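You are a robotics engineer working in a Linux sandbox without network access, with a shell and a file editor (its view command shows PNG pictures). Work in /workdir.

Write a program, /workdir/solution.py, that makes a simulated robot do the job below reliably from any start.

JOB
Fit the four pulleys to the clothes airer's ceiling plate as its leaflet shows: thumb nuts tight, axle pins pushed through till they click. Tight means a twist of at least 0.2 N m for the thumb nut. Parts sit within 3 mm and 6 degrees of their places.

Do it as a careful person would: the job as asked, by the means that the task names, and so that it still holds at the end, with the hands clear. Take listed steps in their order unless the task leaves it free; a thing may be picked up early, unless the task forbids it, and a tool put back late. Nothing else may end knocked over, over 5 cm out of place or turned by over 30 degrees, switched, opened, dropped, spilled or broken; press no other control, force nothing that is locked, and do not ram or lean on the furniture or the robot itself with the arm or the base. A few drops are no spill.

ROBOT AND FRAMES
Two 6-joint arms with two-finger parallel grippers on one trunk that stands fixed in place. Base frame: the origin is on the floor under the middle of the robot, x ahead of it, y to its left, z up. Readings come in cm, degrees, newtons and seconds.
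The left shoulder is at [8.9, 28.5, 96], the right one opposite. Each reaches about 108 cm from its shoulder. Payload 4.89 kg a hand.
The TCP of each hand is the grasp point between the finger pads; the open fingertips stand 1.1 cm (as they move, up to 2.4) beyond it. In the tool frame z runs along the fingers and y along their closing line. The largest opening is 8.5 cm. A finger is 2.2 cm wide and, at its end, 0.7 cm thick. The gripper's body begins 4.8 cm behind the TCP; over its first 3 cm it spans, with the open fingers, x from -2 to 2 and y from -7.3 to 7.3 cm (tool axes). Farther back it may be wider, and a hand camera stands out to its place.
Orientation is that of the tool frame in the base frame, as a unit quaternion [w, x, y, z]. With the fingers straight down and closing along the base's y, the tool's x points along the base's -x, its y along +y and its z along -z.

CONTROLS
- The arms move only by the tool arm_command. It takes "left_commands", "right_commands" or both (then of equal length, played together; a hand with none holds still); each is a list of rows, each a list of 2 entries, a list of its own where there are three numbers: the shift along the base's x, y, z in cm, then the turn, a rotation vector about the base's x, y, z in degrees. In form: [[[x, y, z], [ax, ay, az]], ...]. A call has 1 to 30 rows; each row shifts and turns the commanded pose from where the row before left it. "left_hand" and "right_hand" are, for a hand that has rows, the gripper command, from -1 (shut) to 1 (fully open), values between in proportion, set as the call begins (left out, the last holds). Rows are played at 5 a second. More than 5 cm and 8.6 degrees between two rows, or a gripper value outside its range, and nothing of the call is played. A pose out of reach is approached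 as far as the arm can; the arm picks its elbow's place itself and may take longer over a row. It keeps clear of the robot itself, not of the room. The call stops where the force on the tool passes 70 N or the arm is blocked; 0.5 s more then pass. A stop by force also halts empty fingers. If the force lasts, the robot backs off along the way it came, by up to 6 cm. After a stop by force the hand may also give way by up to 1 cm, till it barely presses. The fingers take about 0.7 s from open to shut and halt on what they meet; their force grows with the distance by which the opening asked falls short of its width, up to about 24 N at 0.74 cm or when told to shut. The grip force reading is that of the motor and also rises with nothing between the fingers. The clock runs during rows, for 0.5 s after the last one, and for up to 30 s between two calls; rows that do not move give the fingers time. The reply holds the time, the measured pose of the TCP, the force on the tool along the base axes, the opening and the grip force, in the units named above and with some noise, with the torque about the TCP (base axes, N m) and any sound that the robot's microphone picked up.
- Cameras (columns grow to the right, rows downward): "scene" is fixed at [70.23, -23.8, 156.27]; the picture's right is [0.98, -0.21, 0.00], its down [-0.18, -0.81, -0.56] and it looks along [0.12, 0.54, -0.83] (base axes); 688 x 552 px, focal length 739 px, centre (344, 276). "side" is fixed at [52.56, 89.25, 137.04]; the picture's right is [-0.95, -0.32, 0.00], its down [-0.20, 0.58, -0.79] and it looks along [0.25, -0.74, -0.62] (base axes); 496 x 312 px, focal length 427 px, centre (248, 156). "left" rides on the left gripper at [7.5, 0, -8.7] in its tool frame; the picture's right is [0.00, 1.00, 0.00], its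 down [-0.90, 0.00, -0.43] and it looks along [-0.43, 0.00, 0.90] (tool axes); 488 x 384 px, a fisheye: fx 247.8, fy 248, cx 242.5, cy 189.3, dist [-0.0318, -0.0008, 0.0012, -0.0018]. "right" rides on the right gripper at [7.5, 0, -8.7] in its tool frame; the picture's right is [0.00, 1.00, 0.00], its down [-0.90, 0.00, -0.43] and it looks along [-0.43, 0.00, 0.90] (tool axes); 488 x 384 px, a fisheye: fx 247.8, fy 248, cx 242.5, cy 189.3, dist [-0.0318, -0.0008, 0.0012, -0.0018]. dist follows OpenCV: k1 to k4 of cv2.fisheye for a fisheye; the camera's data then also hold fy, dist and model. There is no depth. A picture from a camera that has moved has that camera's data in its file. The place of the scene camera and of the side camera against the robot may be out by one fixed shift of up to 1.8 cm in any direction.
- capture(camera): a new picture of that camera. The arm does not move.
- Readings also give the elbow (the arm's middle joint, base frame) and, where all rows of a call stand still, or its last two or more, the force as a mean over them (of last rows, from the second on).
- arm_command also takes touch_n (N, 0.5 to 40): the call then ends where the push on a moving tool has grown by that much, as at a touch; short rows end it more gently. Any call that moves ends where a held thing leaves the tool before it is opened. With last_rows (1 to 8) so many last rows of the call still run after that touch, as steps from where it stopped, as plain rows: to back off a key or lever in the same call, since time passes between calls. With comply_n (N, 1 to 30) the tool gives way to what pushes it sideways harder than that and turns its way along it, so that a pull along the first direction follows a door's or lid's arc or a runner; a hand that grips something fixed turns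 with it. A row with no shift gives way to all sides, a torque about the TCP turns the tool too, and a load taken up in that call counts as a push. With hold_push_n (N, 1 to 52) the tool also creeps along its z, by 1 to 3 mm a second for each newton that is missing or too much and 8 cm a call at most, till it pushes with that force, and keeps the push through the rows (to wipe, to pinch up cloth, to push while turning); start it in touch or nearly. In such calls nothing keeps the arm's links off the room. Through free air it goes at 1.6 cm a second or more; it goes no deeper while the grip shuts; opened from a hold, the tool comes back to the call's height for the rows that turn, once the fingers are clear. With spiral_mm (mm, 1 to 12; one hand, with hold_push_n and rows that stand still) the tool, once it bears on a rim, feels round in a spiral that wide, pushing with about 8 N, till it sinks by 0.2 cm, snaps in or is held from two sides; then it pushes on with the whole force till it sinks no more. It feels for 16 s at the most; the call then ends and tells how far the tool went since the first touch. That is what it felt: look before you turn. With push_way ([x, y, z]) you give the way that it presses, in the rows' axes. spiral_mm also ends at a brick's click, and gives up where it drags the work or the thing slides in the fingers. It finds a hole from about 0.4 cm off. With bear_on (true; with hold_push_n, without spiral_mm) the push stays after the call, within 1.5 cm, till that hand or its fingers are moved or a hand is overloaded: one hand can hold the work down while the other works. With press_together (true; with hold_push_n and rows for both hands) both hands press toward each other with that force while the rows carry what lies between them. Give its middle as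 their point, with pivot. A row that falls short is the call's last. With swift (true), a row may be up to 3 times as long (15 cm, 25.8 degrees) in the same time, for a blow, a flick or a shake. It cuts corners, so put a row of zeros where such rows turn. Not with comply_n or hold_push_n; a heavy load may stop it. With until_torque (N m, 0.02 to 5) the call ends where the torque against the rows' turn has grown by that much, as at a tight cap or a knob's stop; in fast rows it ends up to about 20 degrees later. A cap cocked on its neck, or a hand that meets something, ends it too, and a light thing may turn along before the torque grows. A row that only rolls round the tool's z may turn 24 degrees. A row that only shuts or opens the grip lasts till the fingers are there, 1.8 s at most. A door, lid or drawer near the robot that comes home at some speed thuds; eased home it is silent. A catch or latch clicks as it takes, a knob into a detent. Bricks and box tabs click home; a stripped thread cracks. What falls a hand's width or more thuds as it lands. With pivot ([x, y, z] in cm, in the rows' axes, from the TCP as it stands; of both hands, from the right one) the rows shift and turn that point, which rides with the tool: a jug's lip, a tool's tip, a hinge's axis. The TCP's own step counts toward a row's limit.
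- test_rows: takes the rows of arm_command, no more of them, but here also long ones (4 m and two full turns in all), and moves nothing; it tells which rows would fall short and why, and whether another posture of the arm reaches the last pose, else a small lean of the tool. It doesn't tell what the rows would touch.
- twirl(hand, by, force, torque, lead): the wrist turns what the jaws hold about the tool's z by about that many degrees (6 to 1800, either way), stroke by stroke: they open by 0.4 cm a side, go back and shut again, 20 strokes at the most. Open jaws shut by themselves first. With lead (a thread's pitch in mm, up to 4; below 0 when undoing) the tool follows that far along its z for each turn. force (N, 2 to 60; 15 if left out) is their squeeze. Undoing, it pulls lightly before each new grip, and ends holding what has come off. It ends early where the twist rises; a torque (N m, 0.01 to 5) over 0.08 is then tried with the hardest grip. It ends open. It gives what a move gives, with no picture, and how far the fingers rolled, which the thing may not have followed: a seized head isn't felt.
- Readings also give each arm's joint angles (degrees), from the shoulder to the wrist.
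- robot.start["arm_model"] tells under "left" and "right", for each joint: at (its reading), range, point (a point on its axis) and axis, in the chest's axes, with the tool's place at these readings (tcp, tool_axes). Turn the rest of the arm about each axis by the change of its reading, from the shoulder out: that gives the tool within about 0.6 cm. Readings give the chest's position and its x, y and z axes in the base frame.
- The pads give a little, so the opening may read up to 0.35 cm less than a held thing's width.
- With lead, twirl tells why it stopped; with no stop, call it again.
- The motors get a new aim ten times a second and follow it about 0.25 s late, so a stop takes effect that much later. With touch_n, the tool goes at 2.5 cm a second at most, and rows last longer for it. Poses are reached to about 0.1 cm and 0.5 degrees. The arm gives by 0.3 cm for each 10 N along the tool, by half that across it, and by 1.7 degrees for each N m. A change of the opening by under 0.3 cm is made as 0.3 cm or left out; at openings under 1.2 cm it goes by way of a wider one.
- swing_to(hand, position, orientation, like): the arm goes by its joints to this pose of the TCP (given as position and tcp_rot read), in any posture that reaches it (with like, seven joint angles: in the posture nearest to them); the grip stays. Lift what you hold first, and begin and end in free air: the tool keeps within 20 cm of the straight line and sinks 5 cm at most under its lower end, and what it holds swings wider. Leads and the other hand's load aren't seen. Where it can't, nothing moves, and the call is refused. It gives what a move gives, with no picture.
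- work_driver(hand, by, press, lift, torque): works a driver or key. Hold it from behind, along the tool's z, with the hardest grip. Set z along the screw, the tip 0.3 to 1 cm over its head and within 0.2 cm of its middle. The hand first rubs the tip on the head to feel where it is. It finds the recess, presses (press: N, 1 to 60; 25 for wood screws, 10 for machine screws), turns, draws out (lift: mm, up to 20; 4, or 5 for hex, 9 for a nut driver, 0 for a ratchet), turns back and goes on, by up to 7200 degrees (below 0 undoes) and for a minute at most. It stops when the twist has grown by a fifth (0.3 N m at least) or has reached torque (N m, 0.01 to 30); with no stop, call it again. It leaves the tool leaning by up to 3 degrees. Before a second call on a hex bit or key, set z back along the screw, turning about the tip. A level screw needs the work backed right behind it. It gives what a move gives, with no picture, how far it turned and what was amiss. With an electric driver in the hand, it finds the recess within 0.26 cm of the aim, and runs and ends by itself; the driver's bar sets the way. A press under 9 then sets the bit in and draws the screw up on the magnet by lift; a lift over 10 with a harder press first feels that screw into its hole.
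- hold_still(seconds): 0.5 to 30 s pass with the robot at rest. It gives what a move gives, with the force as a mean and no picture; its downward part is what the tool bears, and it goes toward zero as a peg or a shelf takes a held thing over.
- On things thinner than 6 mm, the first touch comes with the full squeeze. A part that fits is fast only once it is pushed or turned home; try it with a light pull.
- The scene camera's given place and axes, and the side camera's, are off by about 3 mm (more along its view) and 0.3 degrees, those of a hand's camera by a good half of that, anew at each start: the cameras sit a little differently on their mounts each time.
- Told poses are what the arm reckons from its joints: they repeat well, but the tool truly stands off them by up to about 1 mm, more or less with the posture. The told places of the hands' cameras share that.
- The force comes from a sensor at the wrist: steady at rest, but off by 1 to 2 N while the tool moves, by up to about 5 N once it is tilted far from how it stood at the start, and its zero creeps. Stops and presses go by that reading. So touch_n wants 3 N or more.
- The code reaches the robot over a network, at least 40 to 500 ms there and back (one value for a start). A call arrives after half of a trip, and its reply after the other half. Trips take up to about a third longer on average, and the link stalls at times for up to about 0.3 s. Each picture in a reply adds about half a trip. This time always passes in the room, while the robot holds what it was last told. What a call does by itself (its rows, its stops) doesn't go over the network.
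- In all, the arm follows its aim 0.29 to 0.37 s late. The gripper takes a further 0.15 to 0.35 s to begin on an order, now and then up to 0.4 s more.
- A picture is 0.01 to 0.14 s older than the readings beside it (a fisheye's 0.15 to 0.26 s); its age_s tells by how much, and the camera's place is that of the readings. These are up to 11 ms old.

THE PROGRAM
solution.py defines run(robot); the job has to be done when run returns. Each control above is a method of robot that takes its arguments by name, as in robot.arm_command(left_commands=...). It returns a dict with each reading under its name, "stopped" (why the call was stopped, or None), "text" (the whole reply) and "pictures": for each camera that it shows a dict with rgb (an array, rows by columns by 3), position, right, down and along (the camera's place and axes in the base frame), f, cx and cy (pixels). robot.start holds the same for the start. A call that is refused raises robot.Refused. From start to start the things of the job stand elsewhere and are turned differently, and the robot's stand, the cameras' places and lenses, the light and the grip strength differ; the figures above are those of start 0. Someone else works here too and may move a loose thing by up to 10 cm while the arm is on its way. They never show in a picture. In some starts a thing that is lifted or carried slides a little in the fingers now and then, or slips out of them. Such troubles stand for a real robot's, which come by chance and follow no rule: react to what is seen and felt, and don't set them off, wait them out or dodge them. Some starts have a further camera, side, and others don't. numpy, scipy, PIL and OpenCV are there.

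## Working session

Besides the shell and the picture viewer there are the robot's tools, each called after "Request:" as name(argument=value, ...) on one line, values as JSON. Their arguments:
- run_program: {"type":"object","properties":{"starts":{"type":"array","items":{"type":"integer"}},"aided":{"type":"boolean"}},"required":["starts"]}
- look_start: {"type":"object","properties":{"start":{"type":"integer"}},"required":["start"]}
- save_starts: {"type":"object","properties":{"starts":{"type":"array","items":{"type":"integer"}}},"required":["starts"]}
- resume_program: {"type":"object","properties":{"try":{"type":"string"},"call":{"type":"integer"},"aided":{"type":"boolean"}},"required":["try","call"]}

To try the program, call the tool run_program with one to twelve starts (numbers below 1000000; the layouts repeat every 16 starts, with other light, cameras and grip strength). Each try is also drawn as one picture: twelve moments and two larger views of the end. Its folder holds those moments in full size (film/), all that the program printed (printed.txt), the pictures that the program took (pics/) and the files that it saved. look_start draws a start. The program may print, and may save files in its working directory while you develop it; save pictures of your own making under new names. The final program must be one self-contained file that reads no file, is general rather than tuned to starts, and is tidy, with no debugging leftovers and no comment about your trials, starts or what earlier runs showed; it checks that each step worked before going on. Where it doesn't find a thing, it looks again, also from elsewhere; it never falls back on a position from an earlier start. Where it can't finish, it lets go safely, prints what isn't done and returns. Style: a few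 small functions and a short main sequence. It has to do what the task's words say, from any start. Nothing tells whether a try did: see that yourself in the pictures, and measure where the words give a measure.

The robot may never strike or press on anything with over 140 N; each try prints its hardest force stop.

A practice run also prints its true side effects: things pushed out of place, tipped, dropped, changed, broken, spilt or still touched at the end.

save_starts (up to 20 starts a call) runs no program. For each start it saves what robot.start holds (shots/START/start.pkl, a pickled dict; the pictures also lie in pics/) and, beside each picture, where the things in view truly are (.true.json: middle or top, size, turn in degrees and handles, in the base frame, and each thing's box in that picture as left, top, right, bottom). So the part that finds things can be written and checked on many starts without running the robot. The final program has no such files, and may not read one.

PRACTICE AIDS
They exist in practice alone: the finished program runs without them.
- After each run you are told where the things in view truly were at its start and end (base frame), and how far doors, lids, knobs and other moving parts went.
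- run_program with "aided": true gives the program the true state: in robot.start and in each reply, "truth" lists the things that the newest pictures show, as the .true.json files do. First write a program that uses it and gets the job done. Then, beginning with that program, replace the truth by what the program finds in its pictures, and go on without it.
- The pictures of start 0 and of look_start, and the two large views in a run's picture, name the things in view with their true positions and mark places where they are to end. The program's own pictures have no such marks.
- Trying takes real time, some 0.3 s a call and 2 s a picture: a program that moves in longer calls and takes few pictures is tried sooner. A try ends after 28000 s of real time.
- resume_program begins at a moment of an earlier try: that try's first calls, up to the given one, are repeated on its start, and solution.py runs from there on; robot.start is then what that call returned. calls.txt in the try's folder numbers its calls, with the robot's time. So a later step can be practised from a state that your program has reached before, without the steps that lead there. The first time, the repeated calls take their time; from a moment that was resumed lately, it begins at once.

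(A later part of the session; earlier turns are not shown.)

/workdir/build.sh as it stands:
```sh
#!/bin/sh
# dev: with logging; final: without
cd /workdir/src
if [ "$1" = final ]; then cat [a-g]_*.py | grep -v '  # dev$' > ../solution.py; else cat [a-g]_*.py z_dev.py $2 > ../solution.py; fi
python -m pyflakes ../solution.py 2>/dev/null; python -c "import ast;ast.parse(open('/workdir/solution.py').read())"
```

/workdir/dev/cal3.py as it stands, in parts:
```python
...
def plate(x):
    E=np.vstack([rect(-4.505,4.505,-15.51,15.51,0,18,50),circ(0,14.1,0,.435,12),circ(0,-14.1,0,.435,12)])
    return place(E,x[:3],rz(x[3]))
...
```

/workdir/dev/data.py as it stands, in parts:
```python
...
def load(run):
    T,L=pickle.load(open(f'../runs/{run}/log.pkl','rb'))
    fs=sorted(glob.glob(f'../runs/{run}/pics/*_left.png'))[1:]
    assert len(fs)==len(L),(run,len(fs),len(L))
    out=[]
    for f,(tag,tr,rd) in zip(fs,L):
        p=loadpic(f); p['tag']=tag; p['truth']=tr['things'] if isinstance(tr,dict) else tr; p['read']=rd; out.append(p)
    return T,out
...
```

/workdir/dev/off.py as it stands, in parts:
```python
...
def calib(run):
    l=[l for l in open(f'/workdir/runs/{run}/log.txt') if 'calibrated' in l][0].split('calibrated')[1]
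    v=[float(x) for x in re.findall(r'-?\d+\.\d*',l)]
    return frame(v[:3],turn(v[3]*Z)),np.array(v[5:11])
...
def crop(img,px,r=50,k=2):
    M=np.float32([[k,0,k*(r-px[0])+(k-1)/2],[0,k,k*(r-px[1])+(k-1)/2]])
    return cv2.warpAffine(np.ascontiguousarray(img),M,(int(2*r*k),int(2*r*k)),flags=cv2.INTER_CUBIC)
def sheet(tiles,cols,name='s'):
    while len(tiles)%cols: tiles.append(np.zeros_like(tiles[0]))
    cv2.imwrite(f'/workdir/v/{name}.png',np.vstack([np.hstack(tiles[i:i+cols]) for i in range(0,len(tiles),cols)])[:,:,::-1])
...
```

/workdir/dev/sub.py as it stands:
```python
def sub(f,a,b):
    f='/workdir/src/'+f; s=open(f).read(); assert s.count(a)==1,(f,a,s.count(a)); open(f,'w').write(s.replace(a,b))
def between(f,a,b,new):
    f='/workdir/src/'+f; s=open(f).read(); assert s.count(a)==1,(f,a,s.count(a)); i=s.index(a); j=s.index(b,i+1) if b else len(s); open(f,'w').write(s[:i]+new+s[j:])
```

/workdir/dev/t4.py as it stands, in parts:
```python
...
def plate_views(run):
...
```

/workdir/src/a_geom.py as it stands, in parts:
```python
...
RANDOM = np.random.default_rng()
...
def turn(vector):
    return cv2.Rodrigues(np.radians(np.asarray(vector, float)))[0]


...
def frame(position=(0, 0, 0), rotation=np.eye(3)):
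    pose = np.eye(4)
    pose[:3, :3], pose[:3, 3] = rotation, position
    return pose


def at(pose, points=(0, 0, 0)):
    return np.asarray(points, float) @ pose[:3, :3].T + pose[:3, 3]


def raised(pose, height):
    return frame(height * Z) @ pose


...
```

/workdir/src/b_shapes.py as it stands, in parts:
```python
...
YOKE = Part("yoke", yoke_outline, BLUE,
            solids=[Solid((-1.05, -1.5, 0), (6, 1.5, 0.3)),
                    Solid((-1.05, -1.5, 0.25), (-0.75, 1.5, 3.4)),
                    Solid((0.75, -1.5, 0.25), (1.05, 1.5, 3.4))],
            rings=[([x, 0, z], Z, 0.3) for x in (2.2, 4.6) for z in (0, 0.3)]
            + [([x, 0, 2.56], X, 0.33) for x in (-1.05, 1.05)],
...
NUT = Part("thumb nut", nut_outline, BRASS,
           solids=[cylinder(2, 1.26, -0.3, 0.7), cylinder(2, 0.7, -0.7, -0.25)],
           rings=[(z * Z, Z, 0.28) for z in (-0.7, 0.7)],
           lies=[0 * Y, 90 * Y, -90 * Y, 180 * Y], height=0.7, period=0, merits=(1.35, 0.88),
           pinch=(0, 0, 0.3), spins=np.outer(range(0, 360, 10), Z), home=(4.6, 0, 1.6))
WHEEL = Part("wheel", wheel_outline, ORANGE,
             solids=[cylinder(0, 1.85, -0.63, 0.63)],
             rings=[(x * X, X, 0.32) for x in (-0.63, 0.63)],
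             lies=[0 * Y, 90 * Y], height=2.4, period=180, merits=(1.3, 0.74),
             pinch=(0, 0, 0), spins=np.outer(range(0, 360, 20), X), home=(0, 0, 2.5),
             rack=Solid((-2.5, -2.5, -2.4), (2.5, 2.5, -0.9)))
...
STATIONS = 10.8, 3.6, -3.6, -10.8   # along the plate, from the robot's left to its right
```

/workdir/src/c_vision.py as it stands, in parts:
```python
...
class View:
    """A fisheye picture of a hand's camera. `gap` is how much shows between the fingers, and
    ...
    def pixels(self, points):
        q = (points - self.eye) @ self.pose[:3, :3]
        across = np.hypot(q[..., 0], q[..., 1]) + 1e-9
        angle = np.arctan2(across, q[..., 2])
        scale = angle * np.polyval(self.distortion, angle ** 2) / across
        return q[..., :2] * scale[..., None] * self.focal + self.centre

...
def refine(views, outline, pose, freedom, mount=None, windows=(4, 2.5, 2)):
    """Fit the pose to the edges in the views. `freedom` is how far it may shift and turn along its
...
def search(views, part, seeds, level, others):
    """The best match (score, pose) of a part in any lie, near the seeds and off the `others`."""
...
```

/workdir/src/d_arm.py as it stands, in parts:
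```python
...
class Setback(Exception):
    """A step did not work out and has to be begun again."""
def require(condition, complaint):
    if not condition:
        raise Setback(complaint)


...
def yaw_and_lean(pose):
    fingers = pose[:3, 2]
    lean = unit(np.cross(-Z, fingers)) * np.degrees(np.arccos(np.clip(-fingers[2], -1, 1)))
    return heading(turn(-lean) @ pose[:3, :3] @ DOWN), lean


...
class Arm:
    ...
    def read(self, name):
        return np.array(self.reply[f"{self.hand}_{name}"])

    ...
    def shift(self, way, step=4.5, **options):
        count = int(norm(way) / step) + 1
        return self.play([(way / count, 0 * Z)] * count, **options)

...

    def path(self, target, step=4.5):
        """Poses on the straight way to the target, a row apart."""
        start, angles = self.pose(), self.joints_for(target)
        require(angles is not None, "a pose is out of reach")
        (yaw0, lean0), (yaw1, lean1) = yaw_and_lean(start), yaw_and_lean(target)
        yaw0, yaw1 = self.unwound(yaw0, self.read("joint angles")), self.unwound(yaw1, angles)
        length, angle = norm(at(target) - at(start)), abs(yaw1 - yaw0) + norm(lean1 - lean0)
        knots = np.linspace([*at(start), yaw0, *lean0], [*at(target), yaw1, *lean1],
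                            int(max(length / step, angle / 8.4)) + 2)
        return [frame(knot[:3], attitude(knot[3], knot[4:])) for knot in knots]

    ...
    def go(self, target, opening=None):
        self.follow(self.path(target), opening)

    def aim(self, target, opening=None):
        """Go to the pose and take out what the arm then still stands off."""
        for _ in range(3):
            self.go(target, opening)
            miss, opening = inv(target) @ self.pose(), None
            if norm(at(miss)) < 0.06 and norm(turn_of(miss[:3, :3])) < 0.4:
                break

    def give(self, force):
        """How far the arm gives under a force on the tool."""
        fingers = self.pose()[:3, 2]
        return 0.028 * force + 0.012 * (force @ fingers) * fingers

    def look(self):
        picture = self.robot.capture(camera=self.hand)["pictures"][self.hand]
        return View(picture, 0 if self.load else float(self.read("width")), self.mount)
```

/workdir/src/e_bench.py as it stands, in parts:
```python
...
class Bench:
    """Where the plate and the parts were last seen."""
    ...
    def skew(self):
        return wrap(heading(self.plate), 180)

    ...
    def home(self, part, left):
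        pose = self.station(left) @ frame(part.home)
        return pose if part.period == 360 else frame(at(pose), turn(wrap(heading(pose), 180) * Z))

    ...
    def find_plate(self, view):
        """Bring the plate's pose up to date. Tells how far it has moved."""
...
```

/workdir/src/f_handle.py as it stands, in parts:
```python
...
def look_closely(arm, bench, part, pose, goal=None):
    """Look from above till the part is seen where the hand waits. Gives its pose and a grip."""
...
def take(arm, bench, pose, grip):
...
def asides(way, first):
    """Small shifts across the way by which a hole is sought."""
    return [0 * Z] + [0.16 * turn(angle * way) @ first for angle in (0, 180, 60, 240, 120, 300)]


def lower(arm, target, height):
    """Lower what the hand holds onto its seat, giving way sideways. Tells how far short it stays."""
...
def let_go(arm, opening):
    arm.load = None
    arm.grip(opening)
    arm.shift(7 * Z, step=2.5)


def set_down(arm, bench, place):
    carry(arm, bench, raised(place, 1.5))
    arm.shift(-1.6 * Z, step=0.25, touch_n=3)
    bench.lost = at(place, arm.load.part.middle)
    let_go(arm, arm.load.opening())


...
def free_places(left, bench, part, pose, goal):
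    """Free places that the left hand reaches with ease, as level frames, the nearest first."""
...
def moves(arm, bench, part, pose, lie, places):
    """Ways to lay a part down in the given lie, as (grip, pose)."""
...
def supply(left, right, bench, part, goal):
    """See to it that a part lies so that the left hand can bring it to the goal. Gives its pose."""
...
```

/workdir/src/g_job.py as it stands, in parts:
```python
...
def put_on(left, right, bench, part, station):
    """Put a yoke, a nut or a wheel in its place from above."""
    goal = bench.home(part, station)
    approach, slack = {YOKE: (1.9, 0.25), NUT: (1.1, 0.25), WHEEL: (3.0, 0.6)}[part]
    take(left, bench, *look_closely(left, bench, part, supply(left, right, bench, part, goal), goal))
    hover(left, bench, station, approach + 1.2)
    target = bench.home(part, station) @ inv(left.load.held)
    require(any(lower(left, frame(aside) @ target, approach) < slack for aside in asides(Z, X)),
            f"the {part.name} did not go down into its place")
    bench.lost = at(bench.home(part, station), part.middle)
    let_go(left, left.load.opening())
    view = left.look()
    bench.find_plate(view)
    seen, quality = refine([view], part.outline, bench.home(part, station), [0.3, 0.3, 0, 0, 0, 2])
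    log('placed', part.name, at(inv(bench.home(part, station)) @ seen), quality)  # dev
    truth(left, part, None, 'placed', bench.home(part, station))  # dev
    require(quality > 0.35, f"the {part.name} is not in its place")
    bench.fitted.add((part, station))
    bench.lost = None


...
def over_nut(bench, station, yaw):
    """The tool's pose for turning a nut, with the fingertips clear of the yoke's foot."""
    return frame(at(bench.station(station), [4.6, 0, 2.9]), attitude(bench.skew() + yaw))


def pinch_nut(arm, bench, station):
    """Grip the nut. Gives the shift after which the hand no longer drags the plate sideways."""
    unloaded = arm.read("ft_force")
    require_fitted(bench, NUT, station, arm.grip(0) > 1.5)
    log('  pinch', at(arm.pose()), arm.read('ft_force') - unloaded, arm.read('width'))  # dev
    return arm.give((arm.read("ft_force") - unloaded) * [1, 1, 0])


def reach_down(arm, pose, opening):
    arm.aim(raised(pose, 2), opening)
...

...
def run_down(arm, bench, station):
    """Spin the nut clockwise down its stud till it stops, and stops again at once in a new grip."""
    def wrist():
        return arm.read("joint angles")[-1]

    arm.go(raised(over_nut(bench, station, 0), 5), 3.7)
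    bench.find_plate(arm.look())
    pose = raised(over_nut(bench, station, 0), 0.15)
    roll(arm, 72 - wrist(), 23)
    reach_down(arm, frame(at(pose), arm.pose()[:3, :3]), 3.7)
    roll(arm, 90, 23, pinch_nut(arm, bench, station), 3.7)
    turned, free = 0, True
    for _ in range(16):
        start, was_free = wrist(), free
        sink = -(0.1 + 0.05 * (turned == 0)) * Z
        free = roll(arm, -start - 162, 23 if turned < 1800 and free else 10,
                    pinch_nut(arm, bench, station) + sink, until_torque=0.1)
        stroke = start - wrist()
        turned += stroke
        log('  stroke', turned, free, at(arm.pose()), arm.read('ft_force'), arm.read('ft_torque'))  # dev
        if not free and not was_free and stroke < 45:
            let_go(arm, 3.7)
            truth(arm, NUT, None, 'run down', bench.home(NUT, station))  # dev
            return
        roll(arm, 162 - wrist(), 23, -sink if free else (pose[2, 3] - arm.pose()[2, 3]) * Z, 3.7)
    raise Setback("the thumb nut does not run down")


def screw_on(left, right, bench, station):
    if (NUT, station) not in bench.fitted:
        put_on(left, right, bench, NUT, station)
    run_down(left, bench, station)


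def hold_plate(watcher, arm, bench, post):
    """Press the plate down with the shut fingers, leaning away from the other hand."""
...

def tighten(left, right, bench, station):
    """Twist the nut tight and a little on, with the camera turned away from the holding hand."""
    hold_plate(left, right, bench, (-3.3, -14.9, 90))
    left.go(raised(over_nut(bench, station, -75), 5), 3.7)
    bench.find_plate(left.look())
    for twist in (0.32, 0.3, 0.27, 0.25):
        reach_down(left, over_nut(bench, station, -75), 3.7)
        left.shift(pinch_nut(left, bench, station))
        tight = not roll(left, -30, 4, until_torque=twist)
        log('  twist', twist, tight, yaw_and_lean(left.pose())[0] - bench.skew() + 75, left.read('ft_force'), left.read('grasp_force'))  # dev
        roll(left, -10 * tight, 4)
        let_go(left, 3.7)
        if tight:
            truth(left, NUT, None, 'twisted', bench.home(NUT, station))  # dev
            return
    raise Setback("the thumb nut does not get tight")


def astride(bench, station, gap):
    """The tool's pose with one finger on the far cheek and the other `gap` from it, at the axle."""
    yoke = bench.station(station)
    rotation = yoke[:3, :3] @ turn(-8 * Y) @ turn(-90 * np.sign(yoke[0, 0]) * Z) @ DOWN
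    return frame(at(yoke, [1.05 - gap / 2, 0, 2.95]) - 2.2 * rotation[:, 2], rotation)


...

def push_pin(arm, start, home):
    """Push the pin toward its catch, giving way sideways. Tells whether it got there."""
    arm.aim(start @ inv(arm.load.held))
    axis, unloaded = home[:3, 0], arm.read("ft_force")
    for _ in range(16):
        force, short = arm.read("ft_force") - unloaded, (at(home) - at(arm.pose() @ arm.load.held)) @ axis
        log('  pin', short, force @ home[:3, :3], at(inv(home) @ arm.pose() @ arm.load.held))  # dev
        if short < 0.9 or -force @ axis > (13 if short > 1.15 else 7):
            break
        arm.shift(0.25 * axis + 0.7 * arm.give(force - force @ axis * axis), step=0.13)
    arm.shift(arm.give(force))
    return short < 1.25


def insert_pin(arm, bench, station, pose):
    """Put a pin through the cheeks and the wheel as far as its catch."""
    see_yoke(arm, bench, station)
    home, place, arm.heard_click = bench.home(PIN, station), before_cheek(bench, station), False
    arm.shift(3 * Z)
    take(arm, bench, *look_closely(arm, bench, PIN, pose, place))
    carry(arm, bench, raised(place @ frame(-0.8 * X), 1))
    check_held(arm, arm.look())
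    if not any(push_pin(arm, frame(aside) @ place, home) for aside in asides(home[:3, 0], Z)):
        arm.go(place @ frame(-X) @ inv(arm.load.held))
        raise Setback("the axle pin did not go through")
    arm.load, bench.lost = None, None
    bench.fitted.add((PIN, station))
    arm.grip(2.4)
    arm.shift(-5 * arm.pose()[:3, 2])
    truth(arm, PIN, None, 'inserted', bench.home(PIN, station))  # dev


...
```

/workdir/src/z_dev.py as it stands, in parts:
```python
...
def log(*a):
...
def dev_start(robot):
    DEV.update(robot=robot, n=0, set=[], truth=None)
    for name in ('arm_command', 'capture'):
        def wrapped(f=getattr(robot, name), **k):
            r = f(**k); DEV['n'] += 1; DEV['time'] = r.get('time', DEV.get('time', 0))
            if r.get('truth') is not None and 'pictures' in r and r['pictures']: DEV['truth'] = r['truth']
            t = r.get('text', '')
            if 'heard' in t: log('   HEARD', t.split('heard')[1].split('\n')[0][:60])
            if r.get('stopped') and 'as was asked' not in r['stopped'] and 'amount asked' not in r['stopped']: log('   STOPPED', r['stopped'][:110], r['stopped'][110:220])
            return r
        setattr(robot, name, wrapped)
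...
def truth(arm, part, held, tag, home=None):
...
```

```bash
cd /workdir/dev; cat > t5.py <<'E'
from t4 import *
R=collections.defaultdict(list); tiles=[]
def nut_depth(view,home):
    fits=[refine([view],nut_outline,raised(home,-d),[0.05,0.05,0.15,0,0,0],windows=(2.5,2)) for d in (0,0.3,0.6)]
    pose,q=max(fits,key=lambda f:f[1]); return home[2,3]-pose[2,3],q
for r in sorted(glob.glob('/workdir/runs/020_*')):
    run=os.path.basename(r); plate,mount=calib(run)
    for step,nxt,n,p,v,tr in plate_views(run):
        if 'thumb' not in step or nxt in ('held','placed','hold'): continue
        b=Bench(); b.plate=frame([v[0],v[1],plate[2,3]],turn(v[3]*Z)); st=STATIONS[int(re.search(r'\d',step)[0])-1]
        view=View(p,3.7,mount); b.find_plate(view); home=b.home(NUT,st)
        d,q=nut_depth(view,home); R[step.split()[0],nxt].append((d,q))
        if st==3.6 and len(tiles)<12: tiles.append(crop(p['rgb'],view.pixels(at(home)),70,2))
for k,V in R.items():
    V=np.array(V); print(k,len(V),np.sort(V[:,0]),np.sort(V[:,1])[:6])
sheet(tiles,4)
E
python t5.py
```

```text
('screw', 'pinch') 48 [-0.13 -0.03 -0.03 -0.03 -0.02 -0.01  0.01  0.01  0.01  0.01  0.02  0.03  0.03  0.03  0.03  0.04  0.05  0.05  0.06  0.06  0.06  0.06  0.07  0.08  0.08  0.09  0.09  0.09  0.09  0.1   0.1   0.1   0.1
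  0.1   0.11  0.11  0.12  0.12  0.12  0.12  0.12  0.13  0.14  0.16  0.17  0.2   0.21  0.39] [0.21 0.22 0.29 0.77 0.83 0.83]
('tighten', 'pinch') 52 [0.42 0.46 0.49 0.5  0.51 0.51 0.52 0.53 0.53 0.54 0.54 0.55 0.56 0.56 0.56 0.56 0.56 0.57 0.58 0.58 0.58 0.61 0.61 0.61 0.62 0.62 0.63 0.63 0.63 0.63 0.63 0.64 0.64 0.65 0.65 0.66 0.67 0.68 0.69
 0.7  0.7  0.72 0.72 0.74 0.74 0.74 0.75 0.75 0.77 0.77 0.8  0.81] [0.63 0.7  0.7  0.73 0.77 0.77]
```

```bash
cd /workdir/dev; python - <<'E'
from sub import *
sub('f_handle.py',"(0, 180, 60, 240, 120, 300)","(0, 120, 240, 180, 60, 300)")
sub('g_job.py','''    require(any(lower(left, frame(aside) @ target, approach) < slack for aside in asides(Z, X)),
''','''    shifts = asides(Z, turn(RANDOM.uniform(0, 360) * Z) @ X)[:4]
    require(any(lower(left, frame(shift) @ target, approach) < slack for shift in shifts),
''')
between('g_job.py','def push_pin(','def insert_pin(','''def push_pin(arm, start, home):
    """Push the pin toward its catch, too gently to drag the plate. Tells whether it got there."""
    arm.aim(start @ inv(arm.load.held))
    axis, unloaded, stalls = home[:3, 0], arm.read("ft_force"), 0
    for _ in range(24):
        force, short = arm.read("ft_force") - unloaded, (at(home) - at(arm.pose() @ arm.load.held)) @ axis
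        push = -force @ axis
        stalls = stalls + 1 if push > 6 else 0
        log('  pin', short, force @ home[:3, :3], at(inv(home) @ arm.pose() @ arm.load.held))  # dev
        if short < 0.9 or stalls == (1 if short < 1.15 else 3):
            break
        arm.shift(arm.give((8.5 - push) * axis + 0.7 * (force + push * axis)), step=0.13)
    arm.shift(arm.give(force))
    return short < 1.25


''')
sub('g_job.py',"if short < 0.9 or stalls == (1 if short < 1.15 else 3):","if short < 0.9 or stalls >= (1 if short < 1.15 else 3):")
between('g_job.py','def tighten(','def astride(','''def tighten(left, right, bench, station):
    """Twist the nut well past tight, or just tight if the fingers slip on it before that."""
    hold_plate(left, right, bench, (-3.3, -14.9, 90))
    see_nut(left, bench, station, -75)
    for twist in (0.3, 0.28, 0.25, 0.23, 0.21):
        reach_down(left, over_nut(bench, station, -75), 3.7)
        left.shift(pinch_nut(left, bench, station))
        tight = left.twist(30, twist)
        log('  twist', twist, tight, yaw_and_lean(left.pose())[0] - bench.skew() + 75, left.read('ft_force'), left.reply['stopped'])  # dev
        let_go(left, 3.7)
        truth(left, NUT, None, 'twisted', bench.home(NUT, station))  # dev
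        if tight:
            return
    raise Setback("the thumb nut does not get tight")


''')
sub('g_job.py','''def pinch_nut(''','''def see_nut(arm, bench, station, yaw):
    """Look at the plate from over a nut. Tells how far the nut has gone down its stud."""
    arm.go(raised(over_nut(bench, station, yaw), 5), 3.7)
    bench.find_plate(view := arm.look())
    top = bench.home(NUT, station)
    fits = [refine([view], nut_outline, raised(top, -depth), [0.05, 0.05, 0.15, 0, 0, 0], windows=(2.5, 2))
            for depth in (0.6, 0.3, 0)]
    log('  nut', [(round(top[2, 3] - pose[2, 3], 2), round(q, 2)) for pose, q in np.array(fits, object)].__repr__().replace('np.float64', ''))  # dev
    return top[2, 3] - max(fits, key=lambda fit: fit[1])[0][2, 3]


def pinch_nut(''')
sub('g_job.py','''    arm.go(raised(over_nut(bench, station, 0), 5), 3.7)
    bench.find_plate(arm.look())
    pose = raised(over_nut''','''    see_nut(arm, bench, station, 0)
    pose = raised(over_nut''')
sub('g_job.py','''    run_down(left, bench, station)
''','''    run_down(left, bench, station)
    require(see_nut(left, bench, station, -75) > 0.25, "the thumb nut has stuck high on its stud")
''')
sub('d_arm.py','''    def path(self''','''    def twist(self, angle, torque):
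        """Turn what the fingers pinch clockwise. Tells whether it took that torque (N m)."""
        self.reply = self.robot.twirl(hand=self.hand, by=angle, torque=torque, force=60)
        return "rose to the torque asked" in self.reply["text"]

    def path(self''')
sub('g_job.py',"""[(round(top[2, 3] - pose[2, 3], 2), round(q, 2)) for pose, q in np.array(fits, object)].__repr__().replace('np.float64', ''))""","""np.array([[top[2, 3] - pose[2, 3], q] for pose, q in fits]).ravel())""")
sub('z_dev.py',"for name in ('arm_command', 'capture'):","for name in ('arm_command', 'capture', 'twirl'):")
E
cat > exp3.py <<'E'

# experiment: one station; aim errors for the pin; a wheel laid flat; an upside-down nut
import random as _r
ST = _r.choice(STATIONS)
def topple(left, right, bench, part, lie):
    goal = bench.home(part, ST)
    pose, _ = look_closely(left, bench, part, supply(left, right, bench, part, goal), goal)
    places = list(islice(free_places(left, bench, part, pose, goal), 200))
    move = next(moves(left, bench, part, pose, lie, places), None)
    log('INJECT topple', part.name, lie, bool(move))
    if move:
        take(left, bench, pose, move[0]); set_down(left, bench, move[1]); left.shift(5 * Z)
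def leaflet():
    yield "find the plate and the parts", survey
    yield "set yoke 1", put_on, YOKE, ST
    yield "topple", topple, NUT, _r.choice([90, -90]) * Y
    yield "screw thumb nut 1 on", screw_on, ST
    yield "tighten thumb nut 1", tighten, ST
    yield "free the plate", draw_back
    yield "topple", topple, WHEEL, 90 * Y
    yield "set wheel 1", put_on, WHEEL, ST
    yield "fit axle pin 1", fit_pin, ST
_asides = asides
def asides(way, first):
    e = (way[2] < 0.5) * 0.2 * turn(_r.uniform(0, 360) * way) @ first
    log('INJECT aim error', e)
    return [a + e for a in _asides(way, first)]
E
cd ..; ./build.sh dev ../dev/exp3.py
```

```text
(no output)
```

Request:
run_program(starts=[304,309,310,321,322,323,332,336], aided=true)

```text
start 304: the program ran to its end; ended at 605 s after 300 calls; force stops 0; side effects: none; picture: runs/022_start304/film.png
truly, at the start (base frame, cm): ceiling plate middle [78.5, 26.3, 72.9], turned -86.0 degrees; pulley yoke middle [93.1, 42.5, 73.7], turned -67.0 degrees; pulley wheel middle [69.9, 47.8, 74.4], turned -92.0 degrees; pulley yoke middle [94.8, 31.6, 73.7], turned -120.0 degrees; pulley wheel middle [74.9, 47.6, 74.4], turned -92.0 degrees; pulley yoke middle [93.7, 24.6, 73.7], turned -96.0 degrees; pulley wheel middle [79.9, 47.4, 74.4], turned -92.0 degrees; pulley yoke middle [97.0, 17.8, 73.7], turned -110.0 degrees; pulley wheel middle [84.9, 47.3, 74.4], turned -92.0 degrees; thumb nut middle [88.0, 10.5, 72.7], turned 164.0 degrees; axle pin middle [65.4, 37.0, 73.5], turned -88.0 degrees; thumb nut middle [102.0, 10.6, 72.7], turned -117.0 degrees; axle pin middle [65.5, 32.0, 73.5], turned -88.0 degrees; thumb nut middle [69.7, 6.0, 72.7], turned -36.0 degrees; axle pin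 middle [65.7, 27.0, 73.5], turned -88.0 degrees; thumb nut middle [75.6, 6.5, 72.7], turned 133.0 degrees
truly, at the end (base frame, cm): ceiling plate middle [78.5, 26.3, 72.9], turned -85.0 degrees; pulley yoke middle [93.7, 42.4, 73.7], turned -65.0 degrees; pulley wheel middle [69.9, 47.8, 74.4], turned -92.0 degrees; pulley yoke middle [94.8, 31.6, 73.7], turned -120.0 degrees; pulley wheel middle [77.1, 15.4, 74.9], turned -86.0 degrees; pulley yoke middle [79.6, 15.6, 74.1], turned -86.0 degrees; pulley wheel middle [86.5, 41.6, 73.9], turned -175.0 degrees; pulley yoke middle [97.0, 17.8, 73.7], turned -110.0 degrees; pulley wheel middle [84.9, 47.3, 74.4], turned -92.0 degrees; thumb nut middle [96.7, 13.3, 72.7], turned -94.0 degrees; axle pin middle [65.4, 37.1, 73.5], turned -88.0 degrees; thumb nut middle [102.0, 10.6, 72.7], turned -117.0 degrees; axle pin middle [65.8, 32.2, 73.5], turned -87.0 degrees; thumb nut middle [69.7, 6.0, 72.7], turned -36.0 degrees; axle pin middle [65.8, 27.1, 73.5], turned -88.0 degrees; thumb nut middle [81.7, 15.7, 73.4], turned 152.0 degrees
While trying to set wheel 1: the fingers met something beside the wheel.
END 604.7

start 309: the program ran to its end; ended at 732 s after 320 calls; force stops 0; side effects: none; picture: runs/022_start309/film.png
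truly, at the start (base frame, cm): ceiling plate middle [81.1, 11.6, 72.9], turned 92.0 degrees; pulley yoke middle [96.4, 28.0, 73.7], turned -108.0 degrees; pulley wheel middle [72.7, 40.9, 74.4], turned -95.0 degrees; pulley yoke middle [82.1, 32.5, 73.7], turned -100.0 degrees; pulley wheel middle [77.6, 40.4, 74.4], turned -95.0 degrees; pulley yoke middle [93.5, 12.8, 73.7], turned -104.0 degrees; pulley wheel middle [82.6, 40.0, 74.4], turned -95.0 degrees; pulley yoke middle [92.7, 7.2, 73.7], turned -87.0 degrees; pulley wheel middle [87.6, 39.5, 74.4], turned -95.0 degrees; thumb nut middle [67.7, -2.0, 72.7], turned -20.0 degrees; axle pin middle [69.5, 31.9, 73.5], turned -93.0 degrees; thumb nut middle [68.4, 8.8, 72.7], turned -176.0 degrees; axle pin middle [69.2, 26.9, 73.5], turned -93.0 degrees; thumb nut middle [104.6, -3.9, 72.7], turned -136.0 degrees; axle pin middle [68.9, 21.9, 73.5], turned -93.0 degrees; thumb nut middle [98.5, -2.6, 72.7], turned 134.0 degrees
truly, at the end (base frame, cm): ceiling plate middle [80.9, 11.5, 72.9], turned 93.0 degrees; pulley yoke middle [96.2, 28.1, 73.7], turned -103.0 degrees; pulley wheel middle [72.7, 40.9, 74.4], turned -95.0 degrees; pulley yoke middle [82.1, 32.5, 73.7], turned -100.0 degrees; pulley wheel middle [77.6, 40.4, 74.4], turned -95.0 degrees; pulley yoke middle [80.5, 15.0, 74.1], turned 93.0 degrees; pulley wheel middle [83.0, 15.2, 74.9], turned -87.0 degrees; pulley yoke middle [92.7, 7.2, 73.7], turned -87.0 degrees; pulley wheel middle [87.6, 39.5, 74.4], turned -95.0 degrees; thumb nut middle [67.7, -2.0, 72.7], turned -20.0 degrees; axle pin middle [69.6, 31.7, 73.5], turned -93.0 degrees; thumb nut middle [78.4, 15.0, 73.4], turned -97.0 degrees; axle pin middle [70.2, 26.6, 73.5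], turned -95.0 degrees; thumb nut middle [104.6, -3.9, 72.7], turned -136.0 degrees; axle pin middle [69.1, 21.7, 73.5], turned -93.0 degrees; thumb nut middle [98.5, -2.6, 72.7], turned 134.0 degrees
While trying to set wheel 1: the arm fell short.
END 731.8

start 310: the program ran to its end; ended at 633 s after 398 calls; force stops 0; side effects: none; picture: runs/022_start310/film.png
truly, at the start (base frame, cm): ceiling plate middle [81.4, 28.4, 72.9], turned -94.0 degrees; pulley yoke middle [93.4, 43.3, 73.7], turned -77.0 degrees; pulley wheel middle [70.1, 52.1, 74.4], turned -92.0 degrees; pulley yoke middle [92.1, 31.1, 73.7], turned -94.0 degrees; pulley wheel middle [75.1, 51.9, 74.4], turned -92.0 degrees; pulley yoke middle [93.0, 23.9, 73.7], turned -90.0 degrees; pulley wheel middle [80.1, 51.8, 74.4], turned -92.0 degrees; pulley yoke middle [92.1, 14.9, 73.7], turned -96.0 degrees; pulley wheel middle [85.1, 51.6, 74.4], turned -92.0 degrees; thumb nut middle [85.0, 6.6, 72.7], turned 27.0 degrees; axle pin middle [68.0, 24.2, 73.5], turned -97.0 degrees; thumb nut middle [66.7, 38.5, 72.7], turned 84.0 degrees; axle pin middle [67.3, 19.2, 73.5], turned -97.0 degrees; thumb nut middle [77.9, 8.5, 72.7], turned 28.0 degrees; axle pin middle [66.7, 14.3, 73.5], turned -97.0 degrees; thumb nut middle [64.0, 2.6, 72.7], turned -80.0 degrees
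truly, at the end (base frame, cm): ceiling plate middle [81.4, 28.4, 72.9], turned -94.0 degrees; pulley yoke middle [82.4, 39.2, 74.1], turned -94.0 degrees; pulley wheel middle [70.1, 52.1, 74.4], turned -92.0 degrees; pulley yoke middle [92.1, 31.1, 73.7], turned -94.0 degrees; pulley wheel middle [75.1, 51.9, 74.4], turned -92.0 degrees; pulley yoke middle [93.0, 23.9, 73.7], turned -90.0 degrees; pulley wheel middle [80.1, 51.8, 74.4], turned -92.0 degrees; pulley yoke middle [92.1, 14.9, 73.7], turned -96.0 degrees; pulley wheel middle [85.1, 51.6, 74.4], turned -92.0 degrees; thumb nut middle [85.0, 6.6, 72.7], turned 27.0 degrees; axle pin middle [68.0, 24.2, 73.5], turned -97.0 degrees; thumb nut middle [90.4, 39.1, 72.7], turned -152.0 degrees; axle pin middle [67.3, 19.2, 73.5], turned -97.0 degrees; thumb nut middle [77.9, 8.5, 72.7], turned 28.0 degrees; axle pin middle [66.7, 14.3, 73.5], turned -97.0 degrees; thumb nut middle [64.0, 2.6, 72.7], turned -80.0 degrees
While trying to screw thumb nut 1 on: the thumb nut is not in its place.
While trying to screw thumb nut 1 on: the thumb nut is not in its place.
While trying to screw thumb nut 1 on: the thumb nut did not go down into its place.
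While trying to screw thumb nut 1 on: the thumb nut did not go down into its place.
While trying to screw thumb nut 1 on: the thumb nut did not go down into its place.
Not done: screw thumb nut 1 on, tighten thumb nut 1, free the plate, topple, set wheel 1, fit axle pin 1
END 632.6

start 321: the program ran to its end; ended at 622 s after 311 calls; force stops 0; side effects: none; picture: runs/022_start321/film.png
truly, at the start (base frame, cm): ceiling plate middle [81.7, 18.0, 72.9], turned -95.0 degrees; pulley yoke middle [90.7, 39.2, 73.7], turned -125.0 degrees; pulley wheel middle [67.2, 46.5, 74.4], turned -89.0 degrees; pulley yoke middle [93.0, 26.1, 73.7], turned -90.0 degrees; pulley wheel middle [72.2, 46.6, 74.4], turned -89.0 degrees; pulley yoke middle [92.8, 18.5, 73.7], turned -102.0 degrees; pulley wheel middle [77.2, 46.7, 74.4], turned -89.0 degrees; pulley yoke middle [92.6, 10.5, 73.7], turned -92.0 degrees; pulley wheel middle [82.2, 46.8, 74.4], turned -89.0 degrees; thumb nut middle [93.2, 4.1, 72.7], turned 123.0 degrees; axle pin middle [71.2, 36.1, 73.5], turned -87.0 degrees; thumb nut middle [70.8, 0.4, 72.7], turned -91.0 degrees; axle pin middle [71.5, 31.1, 73.5], turned -87.0 degrees; thumb nut middle [62.8, 19.3, 72.7], turned -38.0 degrees; axle pin middle [71.7, 26.1, 73.5], turned -87.0 degrees; thumb nut middle [64.5, 7.8, 72.7], turned 122.0 degrees
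truly, at the end (base frame, cm): ceiling plate middle [81.8, 18.1, 72.9], turned -95.0 degrees; pulley yoke middle [90.7, 39.2, 73.7], turned -125.0 degrees; pulley wheel middle [67.1, 46.8, 74.4], turned -87.0 degrees; pulley yoke middle [93.0, 26.1, 73.7], turned -90.0 degrees; pulley wheel middle [72.1, 47.0, 74.4], turned -87.0 degrees; pulley yoke middle [82.3, 21.6, 74.1], turned -95.0 degrees; pulley wheel middle [79.8, 21.8, 74.9], turned -91.0 degrees; pulley yoke middle [92.6, 10.5, 73.7], turned -92.0 degrees; pulley wheel middle [82.1, 47.5, 74.4], turned -87.0 degrees; thumb nut middle [84.4, 21.5, 73.4], turned 119.0 degrees; axle pin middle [71.2, 36.2, 73.5], turned -87.0 degrees; thumb nut middle [70.8, 0.4, 72.7], turned -91.0 degrees; axle pin middle [71.5, 31.2, 73.5], turned -87.0 degrees; thumb nut middle [62.8, 19.3, 72.7], turned -38.0 degrees; axle pin middle [71.7, 26.2, 73.5], turned -87.0 degrees; thumb nut middle [64.5, 7.8, 72.7], turned 122.0 degrees
While trying to set wheel 1: the fingers met something beside the wheel.
END 622.0

start 322: the program ran to its end; ended at 770 s after 352 calls; force stops 0; side effects: none; picture: runs/022_start322/film.png
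truly, at the start (base frame, cm): ceiling plate middle [82.5, 18.5, 72.9], turned -89.0 degrees; pulley yoke middle [95.8, 26.5, 73.7], turned -99.0 degrees; pulley wheel middle [70.7, 38.9, 74.4], turned -83.0 degrees; pulley yoke middle [93.9, 19.7, 73.7], turned -77.0 degrees; pulley wheel middle [75.7, 39.6, 74.4], turned -83.0 degrees; pulley yoke middle [94.9, 12.6, 73.7], turned -86.0 degrees; pulley wheel middle [80.7, 40.2, 74.4], turned -83.0 degrees; pulley yoke middle [97.4, 4.6, 73.7], turned -81.0 degrees; pulley wheel middle [85.6, 40.9, 74.4], turned -83.0 degrees; thumb nut middle [72.3, -0.2, 72.7], turned 32.0 degrees; axle pin middle [68.1, 25.0, 73.5], turned -90.0 degrees; thumb nut middle [62.0, 13.3, 72.7], turned -133.0 degrees; axle pin middle [68.1, 20.0, 73.5], turned -90.0 degrees; thumb nut middle [96.4, -2.3, 72.7], turned 19.0 degrees; axle pin middle [68.1, 15.0, 73.5], turned -90.0 degrees; thumb nut middle [74.4, 16.8, 72.7], turned -71.0 degrees
truly, at the end (base frame, cm): ceiling plate middle [82.7, 18.6, 72.9], turned -90.0 degrees; pulley yoke middle [82.8, 29.4, 74.1], turned -90.0 degrees; pulley wheel middle [70.7, 38.9, 74.4], turned -83.0 degrees; pulley yoke middle [93.9, 19.7, 73.7], turned -77.0 degrees; pulley wheel middle [80.3, 29.4, 74.9], turned -90.0 degrees; pulley yoke middle [94.9, 12.6, 73.7], turned -86.0 degrees; pulley wheel middle [92.1, 28.8, 73.9], turned -44.0 degrees; pulley yoke middle [97.4, 4.6, 73.7], turned -81.0 degrees; pulley wheel middle [85.6, 40.9, 74.4], turned -83.0 degrees; thumb nut middle [72.3, -0.2, 72.7], turned 32.0 degrees; axle pin middle [79.9, 29.4, 75.0], turned -90.0 degrees; thumb nut middle [62.0, 13.3, 72.7], turned -133.0 degrees; axle pin middle [68.1, 20.0, 73.5],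 turned -90.0 degrees; thumb nut middle [96.4, -2.3, 72.7], turned 19.0 degrees; axle pin middle [67.9, 15.1, 73.5], turned -89.0 degrees; thumb nut middle [84.9, 29.4, 73.4], turned -145.0 degrees
While trying to set wheel 1: the part slipped out of the fingers.
While trying to set wheel 1: a pose is out of reach.
END 769.4

start 323: the program ran to its end; ended at 696 s after 332 calls; force stops 0; side effects: none; picture: runs/022_start323/film.png
truly, at the start (base frame, cm): ceiling plate middle [86.3, 17.5, 72.9], turned -90.0 degrees; pulley yoke middle [98.2, 30.1, 73.7], turned -98.0 degrees; pulley wheel middle [83.4, 38.2, 74.4], turned -89.0 degrees; pulley yoke middle [96.1, 21.2, 73.7], turned -77.0 degrees; pulley wheel middle [88.4, 38.3, 74.4], turned -89.0 degrees; pulley yoke middle [98.8, 15.6, 73.7], turned -89.0 degrees; pulley wheel middle [93.4, 38.3, 74.4], turned -89.0 degrees; pulley yoke middle [97.0, 2.0, 73.7], turned -101.0 degrees; pulley wheel middle [98.4, 38.4, 74.4], turned -89.0 degrees; thumb nut middle [79.4, -2.6, 72.7], turned -119.0 degrees; axle pin middle [74.8, 27.6, 73.5], turned -82.0 degrees; thumb nut middle [77.6, 5.2, 72.7], turned -53.0 degrees; axle pin middle [75.5, 22.6, 73.5], turned -82.0 degrees; thumb nut middle [70.6, -1.3, 72.7], turned -2.0 degrees; axle pin middle [76.2, 17.6, 73.5], turned -82.0 degrees; thumb nut middle [68.6, 7.0, 72.7], turned 124.0 degrees
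truly, at the end (base frame, cm): ceiling plate middle [86.5, 17.5, 72.9], turned -91.0 degrees; pulley yoke middle [86.7, 28.4, 74.1], turned -90.0 degrees; pulley wheel middle [77.1, 6.4, 73.9], turned 90.0 degrees; pulley yoke middle [96.1, 21.2, 73.7], turned -77.0 degrees; pulley wheel middle [84.2, 28.4, 74.9], turned -90.0 degrees; pulley yoke middle [98.8, 15.6, 73.7], turned -89.0 degrees; pulley wheel middle [93.4, 38.3, 74.4], turned -90.0 degrees; pulley yoke middle [97.0, 2.0, 73.7], turned -101.0 degrees; pulley wheel middle [98.4, 38.4, 74.4], turned -89.0 degrees; thumb nut middle [79.4, -2.6, 72.7], turned -119.0 degrees; axle pin middle [83.8, 28.4, 75.0], turned -90.0 degrees; thumb nut middle [71.9, 2.0, 72.7], turned 22.0 degrees; axle pin middle [75.5, 22.6, 73.5], turned -83.0 degrees; thumb nut middle [70.6, -1.3, 72.7], turned -2.0 degrees; axle pin middle [76.2, 17.6, 73.5], turned -82.0 degrees; thumb nut middle [88.9, 28.3, 73.4], turned 138.0 degrees
END 695.8

start 332: the program ran to its end; ended at 873 s after 374 calls; force stops 0; side effects: none; picture: runs/022_start332/film.png
truly, at the start (base frame, cm): ceiling plate middle [75.1, 21.3, 72.9], turned -87.0 degrees; pulley yoke middle [91.0, 34.7, 73.7], turned -84.0 degrees; pulley wheel middle [65.9, 42.8, 74.4], turned -79.0 degrees; pulley yoke middle [90.8, 27.2, 73.7], turned -70.0 degrees; pulley wheel middle [70.8, 43.7, 74.4], turned -79.0 degrees; pulley yoke middle [88.7, 19.3, 73.7], turned -77.0 degrees; pulley wheel middle [75.8, 44.7, 74.4], turned -79.0 degrees; pulley yoke middle [91.5, 9.5, 73.7], turned -92.0 degrees; pulley wheel middle [80.7, 45.6, 74.4], turned -79.0 degrees; thumb nut middle [61.6, 12.5, 72.7], turned 170.0 degrees; axle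 pin middle [63.0, 35.2, 73.5], turned -89.0 degrees; thumb nut middle [85.7, 1.0, 72.7], turned 47.0 degrees; axle pin middle [63.1, 30.2, 73.5], turned -89.0 degrees; thumb nut middle [63.7, 7.1, 72.7], turned 166.0 degrees; axle pin middle [63.1, 25.2, 73.5], turned -89.0 degrees; thumb nut middle [74.9, -2.6, 72.7], turned 180.0 degrees
truly, at the end (base frame, cm): ceiling plate middle [75.0, 21.3, 72.9], turned -87.0 degrees; pulley yoke middle [91.0, 34.7, 73.7], turned -84.0 degrees; pulley wheel middle [82.2, 38.7, 72.7], turned 128.0 degrees; pulley yoke middle [90.8, 27.2, 73.7], turned -70.0 degrees; pulley wheel middle [70.8, 43.7, 74.4], turned -79.0 degrees; pulley yoke middle [75.7, 10.5, 74.1], turned -87.0 degrees; pulley wheel middle [75.8, 44.7, 74.4], turned -79.0 degrees; pulley yoke middle [91.5, 9.5, 73.7], turned -92.0 degrees; pulley wheel middle [80.7, 45.6, 74.4], turned -79.0 degrees; thumb nut middle [61.6, 12.5, 72.7], turned 170.0 degrees; axle pin middle [64.6, 34.9, 73.5], turned -89.0 degrees; thumb nut middle [77.9, 10.6, 73.4], turned 170.0 degrees; axle pin middle [63.8, 29.9, 73.5], turned -90.0 degrees; thumb nut middle [63.7, 7.1, 72.7], turned 166.0 degrees; axle pin middle [63.8, 24.9, 73.5], turned -90.0 degrees; thumb nut middle [74.9, -2.6, 72.7], turned 180.0 degrees
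While trying to set yoke 1: the part slipped out of the fingers.
While trying to set wheel 1: the arm was stopped on its way.
While trying to set wheel 1: the arm was stopped on its way.
While trying to set wheel 1: the arm was stopped on its way.
While trying to set wheel 1: the arm was stopped on its way.
While trying to set wheel 1: the arm was stopped on its way.
Not done: set wheel 1, fit axle pin 1
END 872.7

start 336: the program ran to its end; ended at 702 s after 338 calls; force stops 0; side effects: none; picture: runs/022_start336/film.png
truly, at the start (base frame, cm): ceiling plate middle [78.5, 26.3, 72.9], turned -86.0 degrees; pulley yoke middle [93.1, 42.5, 73.7], turned -67.0 degrees; pulley wheel middle [69.9, 47.8, 74.4], turned -92.0 degrees; pulley yoke middle [94.8, 31.6, 73.7], turned -120.0 degrees; pulley wheel middle [74.9, 47.6, 74.4], turned -92.0 degrees; pulley yoke middle [93.7, 24.6, 73.7], turned -96.0 degrees; pulley wheel middle [79.9, 47.4, 74.4], turned -92.0 degrees; pulley yoke middle [97.0, 17.8, 73.7], turned -110.0 degrees; pulley wheel middle [84.9, 47.3, 74.4], turned -92.0 degrees; thumb nut middle [88.0, 10.5, 72.7], turned 164.0 degrees; axle pin middle [65.4, 37.0, 73.5], turned -88.0 degrees; thumb nut middle [102.0, 10.6, 72.7], turned -117.0 degrees; axle pin middle [65.5, 32.0, 73.5], turned -88.0 degrees; thumb nut middle [69.7, 6.0, 72.7], turned -36.0 degrees; axle pin middle [65.7, 27.0, 73.5], turned -88.0 degrees; thumb nut middle [75.6, 6.5, 72.7], turned 133.0 degrees
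truly, at the end (base frame, cm): ceiling plate middle [78.6, 26.4, 72.9], turned -85.0 degrees; pulley yoke middle [93.1, 42.5, 73.7], turned -67.0 degrees; pulley wheel middle [69.9, 47.8, 74.4], turned -92.0 degrees; pulley yoke middle [94.8, 31.6, 73.7], turned -120.0 degrees; pulley wheel middle [74.9, 47.6, 74.4], turned -92.0 degrees; pulley yoke middle [79.6, 15.6, 74.1], turned -85.0 degrees; pulley wheel middle [77.1, 15.4, 74.9], turned 95.0 degrees; pulley yoke middle [97.0, 17.8, 73.7], turned -110.0 degrees; pulley wheel middle [84.9, 47.3, 74.4], turned -92.0 degrees; thumb nut middle [81.7, 15.8, 73.4], turned -8.0 degrees; axle pin middle [65.5, 37.2, 73.5], turned -87.0 degrees; thumb nut middle [102.0, 10.6, 72.7], turned -117.0 degrees; axle pin middle [65.8, 32.2, 73.5], turned -87.0 degrees; thumb nut middle [69.7, 6.0, 72.7], turned -36.0 degrees; axle pin middle [65.8, 27.1, 73.5], turned -88.0 degrees; thumb nut middle [75.6, 6.5, 72.7], turned 133.0 degrees
END 702.0
```

```bash
cd /workdir; echo == 310; sed -n '/STEP topple/,$p' runs/022_start310/log.txt | grep -v "carry\|lower\|aim error\|plate" | cut -c1-190 | head -64
```

```text
== 310
   59.0 #  35 STEP topple
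   60.8 #  37   spot thumb nut [66.78 38.51 72.85] 0.00 1.88
   60.8 #  37 INJECT topple thumb nut [ 0. 90.  0.] True
   68.2 #  40 take thumb nut [66.45 38.51 74.93] 0.00 [  0. -30.   0.] [0.02 0.04 0.01] [-0.9  0.4  1.1]
   69.7 #  41   width 2.55 2.51
   69.7 #  42    TRUE gripped thumb nut [-0.08  0.05 -0.15] yaw 84.00 tilt 1 [72.0, 73.4]
   80.7 #  48 STEP screw thumb nut 1 on
   90.5 #  54 search thumb nut [68.78 34.51 74.08] 8 3 1.07 [69.11 34.3  73.47] [ 0.71 -0.71 -0.04]
  107.2 #  60 search thumb nut [69.11 34.3  73.47] 2.50 3 1.07 [69.12 34.32 73.39] [ 0.95  0.31 -0.02]
  107.2 #  60 move left [69.12 34.33 73.39] [ 0.95  0.31 -0.02] to [69.12 34.33 73.14] [0. 0. 1.] -3.98 [ 4.23 60.76 -0.  ]
  118.6 #  63 take thumb nut [67.85 34.45 75.07] -2.18 [ -3.48 -29.87   0.  ] [ 0.04 -0.03  0.04] [-0.6  0.2  1.3]
  120.2 #  64   width 2.52 2.52
  120.2 #  65    TRUE gripped thumb nut [-0.08  0.07  0.43] yaw 88.00 tilt 90 [71.7, 74.8]
  141.0 #  77 search thumb nut [69.12 34.32 73.14] 8 3 1.21 [69.11 34.86 72.77] [-0.02 -0.01  1.  ]
  155.8 #  83 search thumb nut [69.11 34.86 72.77] 2.50 3 1.21 [69.11 34.88 72.76] [-0. -0.  1.]
  163.6 #  85   spot thumb nut [69.03 34.87 72.85] 13.64 1.53
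  169.1 #  89 take thumb nut [69.03 34.87 74.85] -6.36 [ 0. -0.  0.] [ 0.   -0.02  0.07] [-0.2  0.2 -0.2]
  170.6 #  90   width 2.52 2.52
  170.6 #  91    TRUE gripped thumb nut [ 0.07  0.04 -0.15] yaw 100.00 tilt 180 [72.0, 73.4]
  175.2 #  94 held thumb nut [-0.2   0.07  0.  ] 0.46
  175.2 #  94    TRUE held thumb nut [ 0.14  0.08 -0.18] yaw 103.00 tilt 180 [75.6, 77.0]
  203.6 # 120 placed thumb nut [-0.41  0.02  0.  ] 0.32
  203.6 # 120    TRUE placed thumb nut [-0.13  0.1  -0.75] yaw 100.00 tilt 180 [72.7, 74.1]
  203.6 # 120 SETBACK screw thumb nut 1 on the thumb nut is not in its place
  203.6 # 120 STEP screw thumb nut 1 on
  215.0 # 128 search thumb nut [84.51 39.03 74.15] 8 3 1.18 [84.5  39.04 73.11] [-0.03  0.12  0.99]
  229.8 # 134 search thumb nut [84.5  39.04 73.11] 2.50 3 1.19 [84.49 39.06 73.12] [0.01 0.13 0.99]
  229.8 # 134 move left [84.48 39.07 73.12] [0.01 0.13 0.99] to [90.48 39.07 72.85] [0. 0. 1.] -3.90 [-0.5  -7.35  0.  ]
  244.6 # 139 take thumb nut [84.49 39.02 75.37] -50.10 [ 0.38 -0.45  0.  ] [-0.04 -0.04 -0.01] [ 0.  -0.6  0.4]
  246.1 # 140   width 2.61 2.52
  246.1 # 141    TRUE gripped thumb nut [-0.12  0.03  0.27] yaw 100.00 tilt 180 [72.7, 74.1]
  264.8 # 153 search thumb nut [90.48 39.06 72.85] 8 3 1.20 [90.64 39.13 72.82] [-0.01 -0.05 -1.  ]
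  279.3 # 159 search thumb nut [90.64 39.13 72.82] 2.50 3 1.24 [90.57 39.09 72.76] [ 0.01 -0.01  1.  ]
  286.5 # 161   spot thumb nut [90.46 39.1  72.85] 11.06 1.51
  292.0 # 165 take thumb nut [90.46 39.1  74.85] 1.06 [ 0. -0.  0.] [-0.01  0.04  0.06] [ 0.1  0.1 -0.4]
  293.7 # 166   width 2.61 2.52
  293.7 # 167    TRUE gripped thumb nut [ 0.14  0.08 -0.15] yaw 146.00 tilt 180 [72.0, 73.4]
  296.9 # 170 held thumb nut [-0.17  0.07  0.  ] 0.50
  296.9 # 170    TRUE held thumb nut [ 0.14  0.11 -0.08] yaw 142.00 tilt 179 [75.6, 77.1]
  327.9 # 198 placed thumb nut [-0.3   0.06  0.  ] 0.27
  327.9 # 198    TRUE placed thumb nut [-0.05  0.07 -0.75] yaw 140.00 tilt 180 [72.7, 74.1]
  327.9 # 198 SETBACK screw thumb nut 1 on the thumb nut is not in its place
  327.9 # 198 STEP screw thumb nut 1 on
  339.4 # 206 search thumb nut [84.54 39.   74.15] 8 3 1.20 [84.53 39.02 73.12] [-0.02  0.1   0.99]
  354.6 # 212 search thumb nut [84.53 39.02 73.12] 2.50 3 1.20 [84.52 39.07 73.12] [-0.02 -0.14  0.99]
  354.6 # 212 move left [84.52 39.06 73.12] [-0.02 -0.14  0.99] to [90.52 39.06 72.85] [0. 0. 1.] -3.91 [-0.56 -8.25  0.  ]
  369.2 # 215 take thumb nut [84.55 39.03 75.37] -72.22 [-0.14  0.44  0.  ] [ 0.05  0.02 -0.02] [-0.2  0.2  0.4]
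  370.7 # 216   width 2.61 2.52
  370.7 # 217    TRUE gripped thumb nut [-0.08 -0.04  0.27] yaw 140.00 tilt 180 [72.7, 74.1]
  389.9 # 229 search thumb nut [90.52 39.06 72.85] 8 3 1.25 [90.6  39.1  72.76] [-0.  0.  1.]
  404.8 # 235 search thumb nut [90.6  39.1  72.76] 2.50 3 1.24 [90.61 39.08 72.76] [0.   0.01 1.  ]
  412.8 # 237   spot thumb nut [90.47 39.11 72.85] 7.90 1.52
  418.3 # 241 take thumb nut [90.47 39.11 74.85] -2.10 [ 0. -0.  0.] [-0.04 -0.05 -0.01] [ 0.   0.1 -0.4]
  420.0 # 242   width 2.61 2.52
  420.0 # 243    TRUE gripped thumb nut [ 0.12  0.14 -0.15] yaw -152.00 tilt 180 [72.0, 73.4]
  423.2 # 246 held thumb nut [-0.16  0.06  0.  ] 0.56
  423.2 # 246    TRUE held thumb nut [ 0.09  0.05 -0.15] yaw -153.00 tilt 180 [75.6, 77.0]
  456.1 # 276 SETBACK screw thumb nut 1 on the thumb nut did not go down into its place
  456.1 # 276 STEP screw thumb nut 1 on
  474.3 # 288 search thumb nut [90.37 39.18 72.88] 8 3 1.21 [90.54 39.1  72.76] [-0.01  0.    1.  ]
  489.4 # 294 search thumb nut [90.54 39.1  72.76] 2.50 3 1.22 [90.52 39.08 72.76] [-0. -0.  1.]
  496.6 # 296   spot thumb nut [90.45 39.07 72.85] -10.15 1.55
  501.7 # 299 take thumb nut [90.45 39.07 74.85] -0.15 [ 0. -0.  0.] [ 0.    0.02 -0.05] [-0.4  0.2 -0.1]
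  503.2 # 300   width 2.61 2.52
```

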